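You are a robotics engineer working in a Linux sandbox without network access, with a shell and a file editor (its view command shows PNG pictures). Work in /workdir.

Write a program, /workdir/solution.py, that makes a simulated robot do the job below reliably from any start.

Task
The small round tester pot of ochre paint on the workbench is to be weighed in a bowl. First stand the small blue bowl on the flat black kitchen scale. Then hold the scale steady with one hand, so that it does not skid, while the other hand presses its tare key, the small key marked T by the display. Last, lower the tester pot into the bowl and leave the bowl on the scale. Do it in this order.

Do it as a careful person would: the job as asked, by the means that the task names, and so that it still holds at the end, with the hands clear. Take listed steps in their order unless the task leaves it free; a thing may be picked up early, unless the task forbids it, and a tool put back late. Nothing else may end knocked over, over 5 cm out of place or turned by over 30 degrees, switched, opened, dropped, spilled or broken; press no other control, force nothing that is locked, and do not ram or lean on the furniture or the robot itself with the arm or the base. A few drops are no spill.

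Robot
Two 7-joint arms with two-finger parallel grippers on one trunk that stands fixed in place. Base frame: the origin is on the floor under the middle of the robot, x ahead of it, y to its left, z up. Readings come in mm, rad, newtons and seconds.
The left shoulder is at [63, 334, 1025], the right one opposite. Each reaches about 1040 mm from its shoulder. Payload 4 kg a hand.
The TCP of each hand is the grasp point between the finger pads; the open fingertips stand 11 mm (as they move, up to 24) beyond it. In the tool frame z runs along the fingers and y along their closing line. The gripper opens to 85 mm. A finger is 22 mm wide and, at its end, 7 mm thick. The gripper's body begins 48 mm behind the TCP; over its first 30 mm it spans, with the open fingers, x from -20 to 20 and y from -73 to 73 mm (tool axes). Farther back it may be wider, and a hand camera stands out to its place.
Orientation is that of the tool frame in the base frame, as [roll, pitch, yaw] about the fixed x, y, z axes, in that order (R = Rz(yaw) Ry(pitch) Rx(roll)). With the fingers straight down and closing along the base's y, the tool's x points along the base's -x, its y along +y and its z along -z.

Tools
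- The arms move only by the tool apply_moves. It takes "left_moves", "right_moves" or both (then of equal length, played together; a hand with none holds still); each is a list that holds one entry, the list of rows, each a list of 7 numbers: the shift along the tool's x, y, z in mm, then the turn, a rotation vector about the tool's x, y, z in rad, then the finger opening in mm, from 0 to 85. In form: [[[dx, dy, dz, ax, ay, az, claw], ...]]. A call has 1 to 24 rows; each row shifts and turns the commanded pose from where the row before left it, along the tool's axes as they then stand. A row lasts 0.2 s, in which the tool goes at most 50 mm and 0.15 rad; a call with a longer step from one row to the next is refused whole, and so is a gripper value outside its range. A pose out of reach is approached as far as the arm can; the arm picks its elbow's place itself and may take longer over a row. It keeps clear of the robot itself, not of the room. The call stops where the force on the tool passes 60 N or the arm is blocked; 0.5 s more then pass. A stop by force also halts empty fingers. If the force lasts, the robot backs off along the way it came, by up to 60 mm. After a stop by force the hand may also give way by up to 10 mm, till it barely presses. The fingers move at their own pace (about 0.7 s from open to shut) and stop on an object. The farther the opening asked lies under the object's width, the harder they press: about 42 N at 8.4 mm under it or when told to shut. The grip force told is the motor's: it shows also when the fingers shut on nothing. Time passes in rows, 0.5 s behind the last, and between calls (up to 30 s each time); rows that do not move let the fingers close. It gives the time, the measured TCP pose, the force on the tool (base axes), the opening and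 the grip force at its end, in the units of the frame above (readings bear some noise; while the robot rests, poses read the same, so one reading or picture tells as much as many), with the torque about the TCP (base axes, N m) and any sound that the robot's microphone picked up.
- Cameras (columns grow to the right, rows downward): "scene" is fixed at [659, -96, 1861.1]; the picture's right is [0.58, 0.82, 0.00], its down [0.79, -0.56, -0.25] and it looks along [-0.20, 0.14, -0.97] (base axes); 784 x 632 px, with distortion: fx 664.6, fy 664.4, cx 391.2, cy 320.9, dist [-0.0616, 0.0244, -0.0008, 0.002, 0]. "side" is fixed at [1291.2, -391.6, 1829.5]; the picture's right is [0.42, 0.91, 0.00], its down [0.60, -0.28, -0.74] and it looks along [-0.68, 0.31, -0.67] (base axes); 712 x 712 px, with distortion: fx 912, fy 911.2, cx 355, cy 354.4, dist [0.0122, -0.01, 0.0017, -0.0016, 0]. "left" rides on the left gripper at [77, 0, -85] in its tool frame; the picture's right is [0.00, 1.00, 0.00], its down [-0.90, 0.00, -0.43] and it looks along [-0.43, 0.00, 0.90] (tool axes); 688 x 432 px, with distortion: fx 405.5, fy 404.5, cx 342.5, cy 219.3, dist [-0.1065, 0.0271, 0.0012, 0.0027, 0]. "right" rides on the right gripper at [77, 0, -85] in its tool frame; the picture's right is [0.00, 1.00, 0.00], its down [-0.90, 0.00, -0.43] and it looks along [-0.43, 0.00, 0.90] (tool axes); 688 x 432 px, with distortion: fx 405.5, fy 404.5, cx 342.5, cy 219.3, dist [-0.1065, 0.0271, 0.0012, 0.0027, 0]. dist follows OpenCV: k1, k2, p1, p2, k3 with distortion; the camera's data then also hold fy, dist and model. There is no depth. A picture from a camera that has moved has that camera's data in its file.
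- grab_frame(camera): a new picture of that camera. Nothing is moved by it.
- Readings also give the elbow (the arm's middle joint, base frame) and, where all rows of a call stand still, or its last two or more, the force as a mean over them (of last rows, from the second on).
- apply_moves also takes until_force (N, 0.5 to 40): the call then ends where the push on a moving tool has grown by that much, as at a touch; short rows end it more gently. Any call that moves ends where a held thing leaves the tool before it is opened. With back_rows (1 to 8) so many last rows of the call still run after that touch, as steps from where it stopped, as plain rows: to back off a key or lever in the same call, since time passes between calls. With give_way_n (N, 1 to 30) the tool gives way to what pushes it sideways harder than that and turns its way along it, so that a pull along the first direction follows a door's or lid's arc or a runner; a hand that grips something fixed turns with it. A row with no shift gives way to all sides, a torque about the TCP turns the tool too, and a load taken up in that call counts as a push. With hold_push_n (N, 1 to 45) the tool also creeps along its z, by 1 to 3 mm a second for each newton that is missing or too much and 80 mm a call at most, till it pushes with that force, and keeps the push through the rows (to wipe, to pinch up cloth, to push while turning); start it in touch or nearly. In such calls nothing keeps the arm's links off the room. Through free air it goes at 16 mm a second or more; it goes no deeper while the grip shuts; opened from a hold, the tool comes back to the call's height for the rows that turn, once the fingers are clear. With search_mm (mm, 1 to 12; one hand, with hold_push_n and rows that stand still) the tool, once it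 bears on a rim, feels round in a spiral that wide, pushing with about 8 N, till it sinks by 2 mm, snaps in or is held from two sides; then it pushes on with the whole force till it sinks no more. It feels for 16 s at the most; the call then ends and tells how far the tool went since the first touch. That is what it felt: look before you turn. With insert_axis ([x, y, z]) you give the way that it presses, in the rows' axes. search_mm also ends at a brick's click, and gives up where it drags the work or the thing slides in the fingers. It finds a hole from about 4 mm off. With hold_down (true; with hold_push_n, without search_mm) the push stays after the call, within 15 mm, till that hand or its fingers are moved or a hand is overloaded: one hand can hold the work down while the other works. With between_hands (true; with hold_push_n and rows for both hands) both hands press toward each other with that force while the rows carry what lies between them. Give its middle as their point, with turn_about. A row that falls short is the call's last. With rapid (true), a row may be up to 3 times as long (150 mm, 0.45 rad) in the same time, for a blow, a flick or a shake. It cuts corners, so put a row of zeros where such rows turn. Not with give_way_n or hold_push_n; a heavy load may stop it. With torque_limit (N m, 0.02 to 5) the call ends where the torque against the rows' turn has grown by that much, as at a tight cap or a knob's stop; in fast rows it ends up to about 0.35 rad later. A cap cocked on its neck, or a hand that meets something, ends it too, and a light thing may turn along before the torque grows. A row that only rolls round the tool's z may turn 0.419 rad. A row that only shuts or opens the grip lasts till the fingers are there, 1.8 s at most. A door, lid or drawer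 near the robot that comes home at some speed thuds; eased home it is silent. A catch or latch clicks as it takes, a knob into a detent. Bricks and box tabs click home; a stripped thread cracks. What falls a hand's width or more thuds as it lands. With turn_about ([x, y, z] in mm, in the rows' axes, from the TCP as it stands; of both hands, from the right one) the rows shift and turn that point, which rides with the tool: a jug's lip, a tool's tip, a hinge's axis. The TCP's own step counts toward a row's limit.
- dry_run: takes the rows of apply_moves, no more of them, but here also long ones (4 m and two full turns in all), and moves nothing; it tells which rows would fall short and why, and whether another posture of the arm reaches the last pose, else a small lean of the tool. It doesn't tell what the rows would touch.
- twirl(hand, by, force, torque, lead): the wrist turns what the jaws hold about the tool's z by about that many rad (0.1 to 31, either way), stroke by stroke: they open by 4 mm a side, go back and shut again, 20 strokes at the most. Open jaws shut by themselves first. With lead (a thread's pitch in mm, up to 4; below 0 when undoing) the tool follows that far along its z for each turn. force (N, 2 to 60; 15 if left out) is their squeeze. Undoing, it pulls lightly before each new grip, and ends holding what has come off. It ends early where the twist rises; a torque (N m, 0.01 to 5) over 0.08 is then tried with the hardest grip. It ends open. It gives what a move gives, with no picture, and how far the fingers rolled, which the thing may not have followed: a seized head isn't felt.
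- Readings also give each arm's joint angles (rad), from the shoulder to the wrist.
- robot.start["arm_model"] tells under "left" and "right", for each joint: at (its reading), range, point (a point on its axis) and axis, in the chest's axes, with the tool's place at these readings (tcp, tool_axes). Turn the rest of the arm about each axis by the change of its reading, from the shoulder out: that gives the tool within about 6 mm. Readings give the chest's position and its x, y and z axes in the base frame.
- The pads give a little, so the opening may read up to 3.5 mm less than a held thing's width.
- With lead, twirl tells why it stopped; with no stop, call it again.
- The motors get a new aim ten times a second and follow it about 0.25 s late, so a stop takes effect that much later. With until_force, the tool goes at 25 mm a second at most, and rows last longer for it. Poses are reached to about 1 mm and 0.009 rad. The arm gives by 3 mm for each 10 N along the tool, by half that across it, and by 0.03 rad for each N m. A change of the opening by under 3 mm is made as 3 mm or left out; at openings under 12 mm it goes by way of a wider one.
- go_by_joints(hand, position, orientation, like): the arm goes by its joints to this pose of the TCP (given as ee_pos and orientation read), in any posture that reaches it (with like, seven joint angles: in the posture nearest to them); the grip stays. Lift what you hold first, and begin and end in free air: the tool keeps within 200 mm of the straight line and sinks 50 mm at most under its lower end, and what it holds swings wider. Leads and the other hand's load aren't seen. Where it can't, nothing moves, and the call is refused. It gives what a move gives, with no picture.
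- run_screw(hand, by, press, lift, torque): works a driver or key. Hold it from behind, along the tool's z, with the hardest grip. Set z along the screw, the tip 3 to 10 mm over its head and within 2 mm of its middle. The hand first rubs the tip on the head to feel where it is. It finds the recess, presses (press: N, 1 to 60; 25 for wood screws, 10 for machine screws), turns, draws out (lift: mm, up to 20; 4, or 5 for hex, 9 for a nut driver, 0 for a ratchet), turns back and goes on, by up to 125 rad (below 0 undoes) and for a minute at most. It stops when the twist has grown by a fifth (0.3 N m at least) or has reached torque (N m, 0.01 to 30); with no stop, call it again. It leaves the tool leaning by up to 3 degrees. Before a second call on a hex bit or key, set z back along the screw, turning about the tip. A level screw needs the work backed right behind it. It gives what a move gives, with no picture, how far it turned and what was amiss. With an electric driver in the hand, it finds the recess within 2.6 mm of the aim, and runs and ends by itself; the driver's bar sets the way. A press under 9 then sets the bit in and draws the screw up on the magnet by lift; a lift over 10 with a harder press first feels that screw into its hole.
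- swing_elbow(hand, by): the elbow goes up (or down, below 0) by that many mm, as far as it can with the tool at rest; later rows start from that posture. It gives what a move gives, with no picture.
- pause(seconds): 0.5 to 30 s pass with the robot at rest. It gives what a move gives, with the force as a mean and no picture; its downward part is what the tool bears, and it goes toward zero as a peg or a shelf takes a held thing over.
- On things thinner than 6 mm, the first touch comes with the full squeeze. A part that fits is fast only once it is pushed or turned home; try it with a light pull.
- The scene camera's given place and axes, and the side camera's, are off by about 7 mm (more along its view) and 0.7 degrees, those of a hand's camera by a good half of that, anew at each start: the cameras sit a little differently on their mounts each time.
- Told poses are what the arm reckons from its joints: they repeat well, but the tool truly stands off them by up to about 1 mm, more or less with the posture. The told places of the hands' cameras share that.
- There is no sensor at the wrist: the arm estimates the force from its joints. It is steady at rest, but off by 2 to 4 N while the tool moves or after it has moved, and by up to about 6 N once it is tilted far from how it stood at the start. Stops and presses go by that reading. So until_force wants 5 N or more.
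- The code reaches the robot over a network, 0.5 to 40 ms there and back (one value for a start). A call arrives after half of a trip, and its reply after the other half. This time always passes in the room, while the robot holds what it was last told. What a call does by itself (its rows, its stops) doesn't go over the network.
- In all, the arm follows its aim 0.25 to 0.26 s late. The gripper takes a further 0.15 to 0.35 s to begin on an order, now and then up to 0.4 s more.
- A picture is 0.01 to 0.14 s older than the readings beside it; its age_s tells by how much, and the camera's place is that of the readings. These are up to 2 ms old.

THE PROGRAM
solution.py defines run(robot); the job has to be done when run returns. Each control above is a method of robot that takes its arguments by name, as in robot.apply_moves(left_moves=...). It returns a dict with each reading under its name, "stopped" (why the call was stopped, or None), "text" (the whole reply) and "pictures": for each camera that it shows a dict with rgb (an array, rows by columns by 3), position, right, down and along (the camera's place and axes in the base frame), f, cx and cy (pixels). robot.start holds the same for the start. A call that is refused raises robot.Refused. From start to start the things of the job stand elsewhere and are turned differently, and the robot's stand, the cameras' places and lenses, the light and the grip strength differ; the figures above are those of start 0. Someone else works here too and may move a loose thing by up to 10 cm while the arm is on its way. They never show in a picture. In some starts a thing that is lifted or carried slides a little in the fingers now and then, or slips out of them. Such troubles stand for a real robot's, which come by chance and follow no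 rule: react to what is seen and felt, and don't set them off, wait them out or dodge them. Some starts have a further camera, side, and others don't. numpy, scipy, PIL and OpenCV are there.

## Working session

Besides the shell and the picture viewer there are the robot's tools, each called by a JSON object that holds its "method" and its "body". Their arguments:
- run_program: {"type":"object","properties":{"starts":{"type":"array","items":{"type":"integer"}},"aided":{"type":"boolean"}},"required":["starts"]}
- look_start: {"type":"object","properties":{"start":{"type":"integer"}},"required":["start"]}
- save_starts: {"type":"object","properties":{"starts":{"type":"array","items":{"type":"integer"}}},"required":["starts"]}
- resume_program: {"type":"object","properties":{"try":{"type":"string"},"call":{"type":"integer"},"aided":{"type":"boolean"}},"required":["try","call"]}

Start 0 reads:
time: 0.0
left_ee_pos: [367.9, 75.5, 1142.4]
left_orientation: [-3.142, -0.002, -3.142]
left_wrist_force: [0.0, 0.0, 0.0]
left_torque: [0.0, 0.0, 0.0]
left_gripper_width: 85.2
left_grasp_force: 0.1
left_joint angles: [0.62, 0.209, -0.089, 1.314, 0.017, 1.62, 2.436]
left_elbow: [134.2, 284.0, 1437.1]
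right_ee_pos: [313.5, -207.7, 1200.5]
right_orientation: [-3.141, 0.0, -3.14]
right_wrist_force: [0.0, 0.0, 0.0]
right_torque: [0.0, 0.0, 0.0]
right_gripper_width: 85.2
right_grasp_force: 0.0
right_joint angles: [0.702, -0.07, 0.23, 1.429, 0.016, 1.78, 2.676]
right_elbow: [42.1, -352.0, 1444.9]
chest position: [0.1, -0.1, 1024.7]
chest axes: [[1.0, 0.0004, 0.0], [-0.0004, 1.0, 0.0], [0.0, 0.0, 1.0]]
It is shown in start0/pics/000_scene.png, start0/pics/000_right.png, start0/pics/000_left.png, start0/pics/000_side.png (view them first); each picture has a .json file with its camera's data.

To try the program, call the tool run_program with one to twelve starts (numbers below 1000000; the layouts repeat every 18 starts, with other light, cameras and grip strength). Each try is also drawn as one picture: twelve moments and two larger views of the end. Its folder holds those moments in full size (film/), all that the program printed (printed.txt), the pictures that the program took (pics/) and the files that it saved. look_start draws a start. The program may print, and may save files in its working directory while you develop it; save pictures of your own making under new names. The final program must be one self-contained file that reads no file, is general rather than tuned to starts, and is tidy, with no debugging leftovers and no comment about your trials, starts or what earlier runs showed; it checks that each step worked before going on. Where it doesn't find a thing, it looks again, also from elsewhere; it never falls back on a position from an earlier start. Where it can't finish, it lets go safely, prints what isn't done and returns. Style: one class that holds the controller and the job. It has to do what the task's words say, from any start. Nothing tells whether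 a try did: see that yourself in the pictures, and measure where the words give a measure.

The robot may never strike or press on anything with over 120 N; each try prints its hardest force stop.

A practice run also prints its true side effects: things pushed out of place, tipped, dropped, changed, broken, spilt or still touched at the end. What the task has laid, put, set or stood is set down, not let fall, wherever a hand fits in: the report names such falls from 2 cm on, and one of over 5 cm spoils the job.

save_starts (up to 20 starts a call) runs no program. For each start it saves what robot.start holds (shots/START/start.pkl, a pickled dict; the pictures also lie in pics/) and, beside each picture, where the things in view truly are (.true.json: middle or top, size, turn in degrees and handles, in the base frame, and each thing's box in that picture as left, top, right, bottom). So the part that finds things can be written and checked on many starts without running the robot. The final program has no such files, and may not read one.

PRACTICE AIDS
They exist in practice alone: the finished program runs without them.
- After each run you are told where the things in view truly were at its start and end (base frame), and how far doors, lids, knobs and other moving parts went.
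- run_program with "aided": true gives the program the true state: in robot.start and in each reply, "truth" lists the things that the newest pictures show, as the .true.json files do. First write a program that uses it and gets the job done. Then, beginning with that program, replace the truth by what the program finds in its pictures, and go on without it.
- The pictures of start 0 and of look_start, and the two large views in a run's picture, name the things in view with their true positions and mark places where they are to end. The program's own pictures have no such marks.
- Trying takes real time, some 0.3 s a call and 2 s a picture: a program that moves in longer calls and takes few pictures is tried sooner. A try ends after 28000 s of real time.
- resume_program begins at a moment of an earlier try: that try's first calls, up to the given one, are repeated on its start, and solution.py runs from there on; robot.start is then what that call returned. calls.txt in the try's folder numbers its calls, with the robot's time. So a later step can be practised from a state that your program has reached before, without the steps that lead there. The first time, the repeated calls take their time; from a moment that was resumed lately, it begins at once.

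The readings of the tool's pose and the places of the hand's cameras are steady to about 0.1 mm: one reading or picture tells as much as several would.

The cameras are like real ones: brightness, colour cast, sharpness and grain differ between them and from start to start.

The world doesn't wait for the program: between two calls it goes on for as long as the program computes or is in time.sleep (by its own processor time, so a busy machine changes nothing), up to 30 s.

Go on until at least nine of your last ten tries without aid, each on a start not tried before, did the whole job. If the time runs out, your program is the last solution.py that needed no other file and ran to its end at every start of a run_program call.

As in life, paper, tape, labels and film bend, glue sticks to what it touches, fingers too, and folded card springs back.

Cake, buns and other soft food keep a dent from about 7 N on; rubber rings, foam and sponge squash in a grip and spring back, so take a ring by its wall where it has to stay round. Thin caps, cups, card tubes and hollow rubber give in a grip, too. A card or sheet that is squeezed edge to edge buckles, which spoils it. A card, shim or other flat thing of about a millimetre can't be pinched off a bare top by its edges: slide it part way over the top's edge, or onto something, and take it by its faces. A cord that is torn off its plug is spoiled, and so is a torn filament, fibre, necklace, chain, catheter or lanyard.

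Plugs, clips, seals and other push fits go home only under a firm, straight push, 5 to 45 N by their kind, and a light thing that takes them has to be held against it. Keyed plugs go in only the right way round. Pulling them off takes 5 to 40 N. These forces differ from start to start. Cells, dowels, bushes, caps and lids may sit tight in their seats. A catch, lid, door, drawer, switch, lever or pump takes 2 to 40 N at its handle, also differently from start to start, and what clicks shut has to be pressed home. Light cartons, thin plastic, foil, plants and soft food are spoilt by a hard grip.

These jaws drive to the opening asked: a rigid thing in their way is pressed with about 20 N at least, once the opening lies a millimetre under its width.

```bash
cd /workdir; ls -laR . | head -60; cat start0/pics/*.json; nproc; free -g; python3 -c "import cv2, scipy, numpy; print(cv2.__version__, scipy.__version__, numpy.__version__)"; python3 --version
```

```text
.:
total 16
drwxr-xr-x  4 agent agent 4096 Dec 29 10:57 .
drwxr-xr-x 22 root  root  4096 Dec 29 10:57 ..
drwxr-xr-x  2 agent agent 4096 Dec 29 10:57 pics
drwxr-xr-x  3 agent agent 4096 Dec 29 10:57 start0

./pics:
total 8
drwxr-xr-x 2 agent agent 4096 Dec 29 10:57 .
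drwxr-xr-x 4 agent agent 4096 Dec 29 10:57 ..

./start0:
total 12
drwxr-xr-x 3 agent agent 4096 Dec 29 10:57 .
drwxr-xr-x 4 agent agent 4096 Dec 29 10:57 ..
drwxr-xr-x 2 agent agent 4096 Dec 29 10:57 pics

./start0/pics:
total 1996
drwxr-xr-x 2 agent agent   4096 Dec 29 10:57 .
drwxr-xr-x 3 agent agent   4096 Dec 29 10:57 ..
-rw-r--r-- 1 agent agent    272 Jan  1  1970 000_left.json
-rw-r--r-- 1 agent agent 378376 Jan  1  1970 000_left.png
-rw-r--r-- 1 agent agent    270 Jan  1  1970 000_right.json
-rw-r--r-- 1 agent agent 351280 Jan  1  1970 000_right.png
-rw-r--r-- 1 agent agent    273 Jan  1  1970 000_scene.json
-rw-r--r-- 1 agent agent 642523 Jan  1  1970 000_scene.png
-rw-r--r-- 1 agent agent    272 Jan  1  1970 000_side.json
-rw-r--r-- 1 agent agent 641935 Jan  1  1970 000_side.png
{"position": [291.0, 75.7, 1227.2], "right": [0.0013, 1.0, -0.0006], "down": [0.9033, -0.0009, 0.4289], "along": [0.4289, -0.0011, -0.9033], "f": 405.5, "cx": 342.5, "cy": 219.3, "fy": 404.5, "dist": [-0.1065, 0.0271, 0.0012, 0.0027, 0], "model": "radial", "age_s": 0.043}{"position": [236.1, -207.9, 1284.8], "right": [-0.0008, 1.0, -0.0009], "down": [0.9029, 0.0011, 0.43], "along": [0.43, -0.0005, -0.9029], "f": 405.5, "cx": 342.5, "cy": 219.3, "fy": 404.5, "dist": [-0.1065, 0.0271, 0.0012, 0.0027, 0], "model": "radial", "age_s": 0.039}{"position": [659.0, -96.0, 1861.1], "right": [0.5761, 0.8174, 0.0], "down": [0.7915, -0.5579, -0.2495], "along": [-0.2039, 0.1437, -0.9684], "f": 664.6, "cx": 391.2, "cy": 320.9, "fy": 664.4, "dist": [-0.0616, 0.0244, -0.0008, 0.002, 0], "model": "radial", "age_s": 0.078}{"position": [1291.2, -391.6, 1829.5], "right": [0.4225, 0.9064, 0.0], "down": [0.6046, -0.2818, -0.745], "along": [-0.6753, 0.3148, -0.667], "f": 912.0, "cx": 355.0, "cy": 354.4, "fy": 911.2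, "dist": [0.0122, -0.01, 0.0017, -0.0016, 0], "model": "radial", "age_s": 0.057}2
               total        used        free      shared  buff/cache   available
Mem:               3           0           3           0           0           3
Swap:              0           0           0
4.12.0 1.16.1 2.3.5
Python 3.13.15
```

View /workdir/start0/pics/000_scene.png

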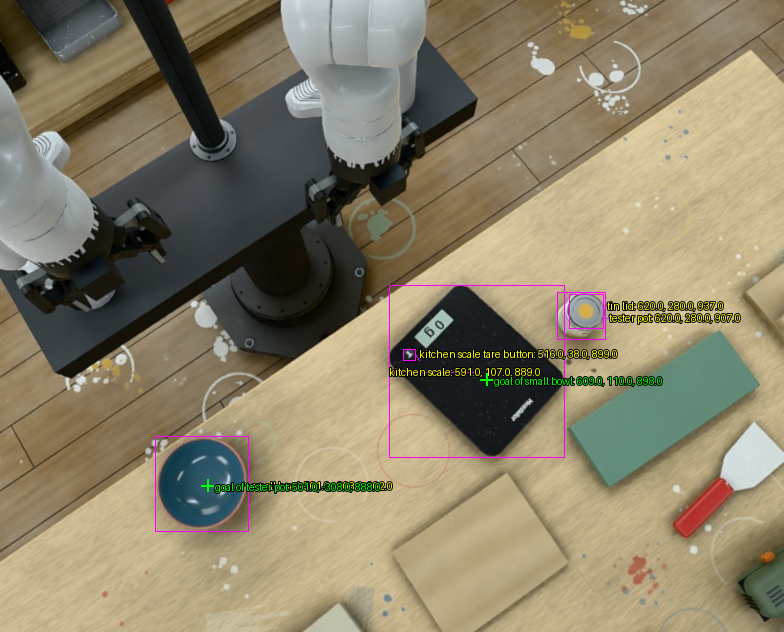

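View /workdir/start0/pics/000_side.png

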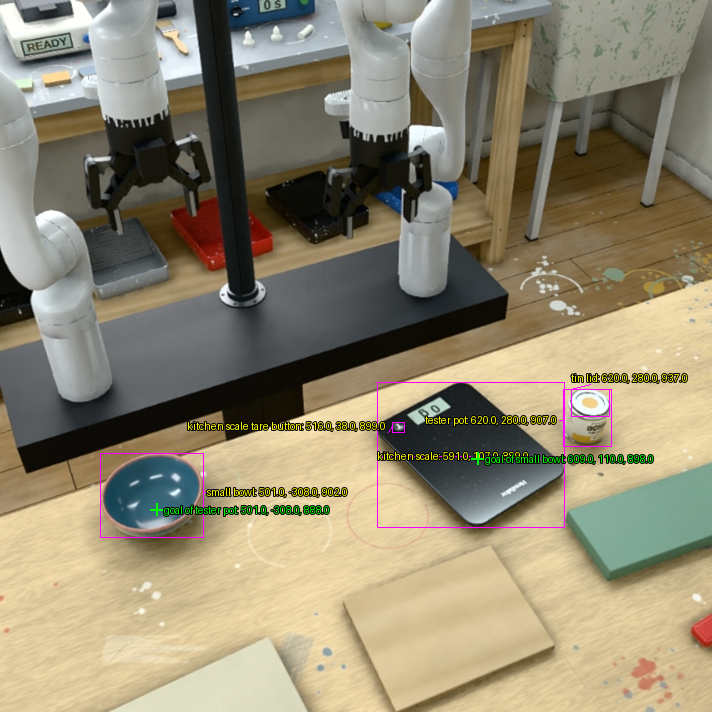

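View /workdir/start0/pics/000_left.png

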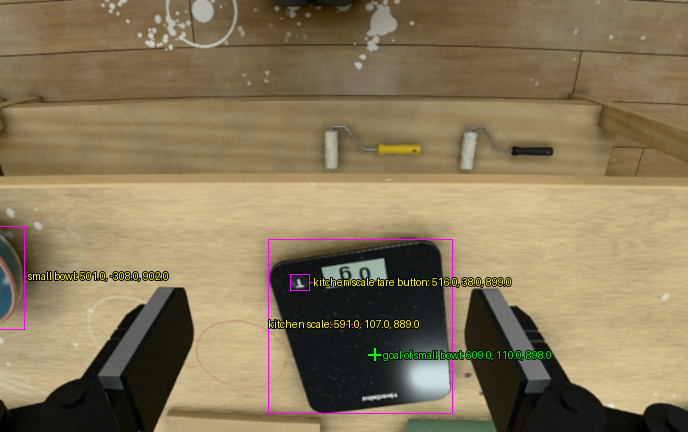

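View /workdir/start0/pics/000_right.png

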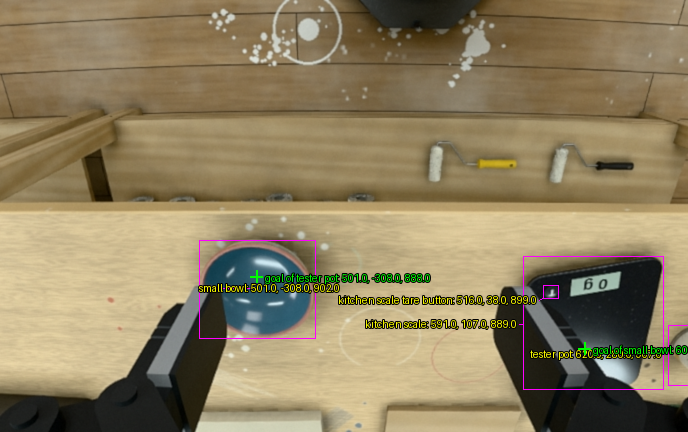

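{"method": "save_starts", "body": {"starts": [0,1,2,3,4,5,6,7,8,9,10,11,12,13,14,15,16,17]}}

```text
shots/0: start.pkl, pics/000_scene.true.json, pics/000_right.true.json, pics/000_left.true.json, pics/000_side.true.json
shots/1: start.pkl, pics/000_scene.true.json, pics/000_right.true.json, pics/000_left.true.json, pics/000_side.true.json
shots/2: start.pkl, pics/000_scene.true.json, pics/000_right.true.json, pics/000_left.true.json, pics/000_side.true.json
shots/3: start.pkl, pics/000_scene.true.json, pics/000_right.true.json, pics/000_left.true.json, pics/000_side.true.json
shots/4: start.pkl, pics/000_scene.true.json, pics/000_right.true.json, pics/000_left.true.json, pics/000_side.true.json
shots/5: start.pkl, pics/000_scene.true.json, pics/000_right.true.json, pics/000_left.true.json, pics/000_side.true.json
shots/6: start.pkl, pics/000_scene.true.json, pics/000_right.true.json, pics/000_left.true.json, pics/000_side.true.json
shots/7: start.pkl, pics/000_scene.true.json, pics/000_right.true.json, pics/000_left.true.json, pics/000_side.true.json
shots/8: start.pkl, pics/000_scene.true.json, pics/000_right.true.json, pics/000_left.true.json, pics/000_side.true.json
shots/9: start.pkl, pics/000_scene.true.json, pics/000_right.true.json, pics/000_left.true.json, pics/000_side.true.json
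shots/10: start.pkl, pics/000_scene.true.json, pics/000_right.true.json, pics/000_left.true.json, pics/000_side.true.json
shots/11: start.pkl, pics/000_scene.true.json, pics/000_right.true.json, pics/000_left.true.json, pics/000_side.true.json
shots/12: start.pkl, pics/000_scene.true.json, pics/000_right.true.json, pics/000_left.true.json, pics/000_side.true.json
shots/13: start.pkl, pics/000_scene.true.json, pics/000_right.true.json, pics/000_left.true.json, pics/000_side.true.json
shots/14: start.pkl, pics/000_scene.true.json, pics/000_right.true.json, pics/000_left.true.json, pics/000_side.true.json
shots/15: start.pkl, pics/000_scene.true.json, pics/000_right.true.json, pics/000_left.true.json, pics/000_side.true.json
shots/16: start.pkl, pics/000_scene.true.json, pics/000_right.true.json, pics/000_left.true.json, pics/000_side.true.json
shots/17: start.pkl, pics/000_scene.true.json, pics/000_right.true.json, pics/000_left.true.json, pics/000_side.true.json
```

```bash
cd /workdir; ls shots/0 shots/0/pics; cat shots/0/pics/000_scene.true.json; python3 -c "
import pickle
s=pickle.load(open('shots/0/start.pkl','rb'))
for k,v in s.items():
    if k=='pictures':
        for c,p in v.items():
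            print(c,{a:(b if a!='rgb' else b.shape) for a,b in p.items()})
    else: print(k,repr(v))
"
```

```text
shots/0:
pics
start.pkl

shots/0/pics:
000_left.json
000_left.png
000_left.true.json
000_right.json
000_right.png
000_right.true.json
000_scene.json
000_scene.png
000_scene.true.json
000_side.json
000_side.png
000_side.true.json
{"time_s": 0.0, "things": [{"name": "small bowl", "centre": [501.0, -308.0, 902.0], "size": [128.0, 125.0, 44.0], "yaw": -179.0, "tilt": 0, "foot_top_z": [880.0, 924.0], "box": [155, 436, 248, 531]}, {"name": "kitchen scale pan", "top": [609.0, 110.0, 898.0], "size": [146.0, 140.0], "yaw": -80.0}, {"name": "kitchen scale", "centre": [591.0, 107.0, 889.0], "size": [170.0, 220.0, 18.0], "yaw": -80.0, "tilt": 0, "foot_top_z": [880.0, 898.0], "box": [389, 285, 564, 457]}, {"name": "kitchen scale tare button", "centre": [516.0, 38.0, 899.0], "handles": [[516.0, 38.0, 901.0]], "moves": "slides", "axis": [0.0, 0.0, -1.0], "now": -0.0, "shut_open": [0.0, 2.0], "box": [403, 349, 415, 360]}, {"name": "tester pot", "centre": [620.0, 280.0, 907.0], "size": [56.0, 56.0, 55.0], "yaw": 90.0, "tilt": 0, "foot_top_z": [880.0, 935.0], "box": [557, 292, 605, 339]}, {"name": "tin lid", "centre": [620.0, 280.0, 937.0], "size": [52.0, 52.0, 4.0], "yaw": 90.0, "tilt": 0, "foot_top_z": [935.0, 939.0], "box": [569, 294, 603, 328]}]}stopped None
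text 'time: 0.0\nleft_ee_pos: [367.9, 75.5, 1142.4]\nleft_orientation: [-3.142, -0.002, -3.142]\nleft_wrist_force: [0.0, 0.0, 0.0]\nleft_torque: [0.0, 0.0, 0.0]\nleft_gripper_width: 85.2\nleft_grasp_force: 0.1\nleft_joint angles: [0.62, 0.209, -0.089, 1.314, 0.017, 1.62, 2.436]\nleft_elbow: [134.2, 284.0, 1437.1]\nright_ee_pos: [313.5, -207.7, 1200.5]\nright_orientation: [-3.141, 0.0, -3.14]\nright_wrist_force: [0.0, 0.0, 0.0]\nright_torque: [0.0, 0.0, 0.0]\nright_gripper_width: 85.2\nright_grasp_force: 0.0\nright_joint angles: [0.702, -0.07, 0.23, 1.429, 0.016, 1.78, 2.676]\nright_elbow: [42.1, -352.0, 1444.9]\nchest position: [0.1, -0.1, 1024.7]\nchest axes: [[1.0, 0.0004, 0.0], [-0.0004, 1.0, 0.0], [0.0, 0.0, 1.0]]'
time 0.0
left_ee_pos [367.9, 75.5, 1142.4]
left_orientation [-3.142, -0.002, -3.142]
left_wrist_force [0.0, 0.0, 0.0]
left_torque [0.0, 0.0, 0.0]
left_gripper_width 85.2
left_grasp_force 0.1
left_joint angles [0.62, 0.209, -0.089, 1.314, 0.017, 1.62, 2.436]
left_elbow [134.2, 284.0, 1437.1]
right_ee_pos [313.5, -207.7, 1200.5]
right_orientation [-3.141, 0.0, -3.14]
right_wrist_force [0.0, 0.0, 0.0]
right_torque [0.0, 0.0, 0.0]
right_gripper_width 85.2
right_grasp_force 0.0
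right_joint angles [0.702, -0.07, 0.23, 1.429, 0.016, 1.78, 2.676]
right_elbow [42.1, -352.0, 1444.9]
chest position [0.1, -0.1, 1024.7]
chest axes [[1.0, 0.0004, 0.0], [-0.0004, 1.0, 0.0], [0.0, 0.0, 1.0]]
scene {'position': array([ 659. ,  -96. , 1861.1]), 'right': array([0.5761, 0.8174, 0.    ]), 'down': array([ 0.7915, -0.5579, -0.2495]), 'along': array([-0.2039,  0.1437, -0.9684]), 'f': 664.6, 'cx': 391.2, 'cy': 320.9, 'fy': 664.4, 'dist': array([-0.0616,  0.0244, -0.0008,  0.002 ,  0.    ]), 'model': 'radial', 'age_s': 0.078, 'rgb': (632, 784, 3)}
right {'position': array([ 236.1, -207.9, 1284.8]), 'right': array([-8.e-04,  1.e+00, -9.e-04]), 'down': array([0.9029, 0.0011, 0.43  ]), 'along': array([ 4.300e-01, -5.000e-04, -9.029e-01]), 'f': 405.5, 'cx': 342.5, 'cy': 219.3, 'fy': 404.5, 'dist': array([-0.1065,  0.0271,  0.0012,  0.0027,  0.    ]), 'model': 'radial', 'age_s': 0.039, 'rgb': (432, 688, 3)}
left {'position': array([ 291. ,   75.7, 1227.2]), 'right': array([ 1.3e-03,  1.0e+00, -6.0e-04]), 'down': array([ 9.033e-01, -9.000e-04,  4.289e-01]), 'along': array([ 0.4289, -0.0011, -0.9033]), 'f': 405.5, 'cx': 342.5, 'cy': 219.3, 'fy': 404.5, 'dist': array([-0.1065,  0.0271,  0.0012,  0.0027,  0.    ]), 'model': 'radial', 'age_s': 0.043, 'rgb': (432, 688, 3)}
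side {'position': array([1291.2, -391.6, 1829.5]), 'right': array([0.4225, 0.9064, 0.    ]), 'down': array([ 0.6046, -0.2818, -0.745 ]), 'along': array([-0.6753,  0.3148, -0.667 ]), 'f': 912.0, 'cx': 355.0, 'cy': 354.4, 'fy': 911.2, 'dist': array([ 0.0122, -0.01  ,  0.0017, -0.0016,  0.    ]), 'model': 'radial', 'age_s': 0.057, 'rgb': (712, 712, 3)}
arm_model {'left': {'at': [0.61959, 0.20909, -0.08884, 1.31441, 0.01763, 1.62019, 2.43718], 'range': [[-3.05433, 3.05433], [-2.19911, 2.19911], [-3.05433, 3.05433], [0.03491, 2.53073], [-3.05433, 3.05433], [-2.04204, 2.04204], [-3.05433, 3.05433]], 'point': [[60.0, 330.0, -128.4], [63.1, 334.4, 0.0], [102.4, 314.2, 205.8], [133.8, 284.0, 411.7], [288.1, 144.2, 421.9], [368.6, 75.4, 427.0], [368.2, 75.3, 259.5]], 'axis': [[0.0, 0.0, -1.0], [0.5807, 0.8141, 0.0], [0.1689, -0.1205, 0.9782], [0.649, 0.7606, -0.0184], [0.7604, -0.6477, 0.0481], [0.6485, 0.7612, -0.0008], [-0.0015, 0.0002, -1.0]], 'slides': [False, False, False, False, False, False, False], 'tcp': [368.0, 75.4, 117.5], 'tool_axes': [[-1.0, 0.0012, 0.0015], [0.0012, 1.0, 0.0002], [-0.0015, 0.0002, -1.0]]}, 'right': {'at': [0.70162, -0.07034, 0.23126, 1.43012, 0.01658, 1.78024, 2.67472], 'range': [[-3.05433, 3.05433], [-2.19911, 2.19911], [-3.05433, 3.05433], [0.03491, 2.53073], [-3.05433, 3.05433], [-2.04204, 2.04204], [-3.05433, 3.05433]], 'point': [[60.0, -330.0, -128.4], [63.5, -334.1, 0.0], [56.3, -348.5, 209.9], [42.1, -352.4, 419.8], [221.2, -254.8, 463.2], [313.6, -207.9, 485.2], [313.5, -207.8, 317.7]], 'axis': [[0.0, 0.0, 1.0], [-0.6455, 0.7638, 0.0], [0.0537, 0.0454, -0.9975], [-0.4537, 0.891, 0.0161], [-0.8732, -0.4409, -0.2076], [-0.4507, 0.8927, -0.0001], [0.0002, 0.0002, 1.0]], 'slides': [False, False, False, False, False, False, False], 'tcp': [313.5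, -207.8, 175.7], 'tool_axes': [[-1.0, -0.0008, 0.0002], [-0.0008, 1.0, -0.0002], [-0.0002, -0.0002, -1.0]]}}
```

```bash
cd /workdir; python3 -c "
import pickle,json,cv2,numpy as np
ims=[]
for i in range(18):
    s=pickle.load(open(f'shots/{i}/start.pkl','rb'))
    p=s['pictures']['scene']
    print(i,list(s['pictures']),p['rgb'].shape,p['position'],p['along'],p['f'],s['left_ee_pos'],s['right_ee_pos'],s['chest position'] if 'chest position' in s else '')
    im=p['rgb'][:,:,::-1].copy()
    sc=min(640/im.shape[1],520/im.shape[0])
    im=cv2.resize(im,None,fx=sc,fy=sc,interpolation=cv2.INTER_AREA)
    c=np.zeros((520,640,3),np.uint8); c[:im.shape[0],:im.shape[1]]=im
    cv2.putText(c,str(i),(5,30),0,1,(0,0,255),2)
    ims.append(c)
for k in range(3):
    g=ims[6*k:6*k+6]
    cv2.imwrite(f'/tmp/m{k}.png',np.vstack([np.hstack(g[:3]),np.hstack(g[3:])]))
"
```

```text
0 ['scene', 'right', 'left', 'side'] (632, 784, 3) [ 659.   -96.  1861.1] [-0.2039  0.1437 -0.9684] 664.6 [367.9, 75.5, 1142.4] [313.5, -207.7, 1200.5] [0.1, -0.1, 1024.7]
1 ['scene', 'right', 'left', 'side'] (632, 784, 3) [ 586.2 -158.4 1904.6] [-0.1509  0.1198 -0.9813] 608.0 [372.9, 51.5, 1185.5] [378.5, -389.9, 1163.9] [-0.1, -0.1, 1024.9]
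2 ['scene', 'right', 'left', 'side'] (632, 784, 3) [ 487.1 -285.  2023.4] [-0.063   0.0768 -0.9951] 532.3 [458.7, 37.5, 1204.6] [216.1, -638.1, 1188.8] [0.2, -0.1, 1024.7]
3 ['scene', 'right', 'left', 'side'] (632, 784, 3) [ 587.7 -183.  1923.1] [-0.0471  0.109  -0.9929] 518.3 [459.9, 9.1, 1165.3] [352.8, -294.7, 1161.6] [-0.2, -0.1, 1024.9]
4 ['scene', 'right', 'left', 'side'] (632, 784, 3) [ 743.   -73.4 1824.5] [-0.263   0.1226 -0.957 ] 639.1 [343.2, 154.4, 1214.5] [392.7, -239.6, 1179.3] [0.0, 0.1, 1024.7]
5 ['scene', 'right', 'left', 'side'] (632, 784, 3) [ 688.  -103.  1882.8] [-0.2376  0.1091 -0.9652] 604.7 [447.9, 104.1, 1115.0] [323.1, -192.9, 1212.3] [0.1, 0.1, 1024.7]
6 ['scene', 'right', 'left', 'side'] (632, 784, 3) [ 543.1 -162.  1851.8] [-0.0966  0.1353 -0.9861] 590.0 [364.9, 89.7, 1138.8] [423.2, -340.5, 1115.4] [0.1, -0.1, 1024.7]
7 ['scene', 'right', 'left', 'side'] (632, 784, 3) [ 795.5  -68.5 1942.1] [-0.3759 -0.0446 -0.9256] 586.7 [450.6, 93.4, 1115.4] [249.0, -618.6, 1143.9] [-0.1, 0.1, 1024.9]
8 ['scene', 'right', 'left', 'side'] (632, 784, 3) [ 556.  -332.1 2180.8] [-0.0705  0.1831 -0.9806] 791.1 [457.9, 49.2, 1152.9] [317.5, -201.5, 1228.2] [0.0, 0.0, 1024.7]
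9 ['scene', 'right', 'left', 'side'] (632, 784, 3) [ 552.9 -104.2 2014.6] [-1.116e-01  9.000e-04 -9.937e-01] 510.2 [361.8, 101.9, 1155.4] [255.1, -614.8, 1146.0] [-0.0, 0.1, 1024.8]
10 ['scene', 'right', 'left', 'side'] (632, 784, 3) [ 817.3  -92.2 1831.2] [-0.3189  0.1369 -0.9379] 661.5 [428.9, 166.7, 1115.3] [382.0, -255.5, 1154.7] [-0.0, 0.1, 1024.8]
11 ['scene', 'right', 'left', 'side'] (632, 784, 3) [ 714.6  -17.5 1898.8] [-0.2499 -0.0889 -0.9642] 620.7 [459.4, 16.7, 1161.6] [328.3, -321.8, 1182.8] [-0.1, -0.1, 1025.0]
12 ['scene', 'right', 'left', 'side'] (632, 784, 3) [ 529.7   43.4 1902.8] [-0.0557 -0.0489 -0.9972] 569.1 [354.4, 125.1, 1182.4] [313.6, -207.7, 1209.5] [-0.1, 0.1, 1024.7]
13 ['scene', 'right', 'left', 'side'] (632, 784, 3) [ 659.5  -92.9 1819. ] [-0.2247  0.0926 -0.97  ] 735.9 [364.2, 94.4, 1184.9] [308.5, -215.2, 1207.2] [0.1, -0.1, 1024.7]
14 ['scene', 'right', 'left', 'side'] (632, 784, 3) [ 721.4   28.3 1799.1] [-0.331  -0.0905 -0.9393] 732.3 [359.4, 110.7, 1151.1] [391.6, -240.1, 1150.7] [0.1, -0.0, 1024.9]
15 ['scene', 'right', 'left', 'side'] (632, 784, 3) [ 642.9 -415.6 1903.3] [-0.1673  0.2623 -0.9504] 493.1 [375.1, 29.9, 1230.9] [295.7, -232.7, 1231.4] [-0.0, -0.1, 1024.8]
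16 ['scene', 'right', 'left', 'side'] (632, 784, 3) [ 528.   -44.6 1990.5] [ 0.0505 -0.0792 -0.9956] 688.2 [445.4, 111.6, 1115.2] [259.9, -612.4, 1141.5] [0.0, -0.1, 1025.0]
17 ['scene', 'right', 'left', 'side'] (632, 784, 3) [ 640.2 -128.  1868.4] [-0.1622  0.1631 -0.9732] 571.6 [368.8, 72.4, 1180.2] [371.2, -270.7, 1149.4] [-0.1, 0.2, 1024.8]
```

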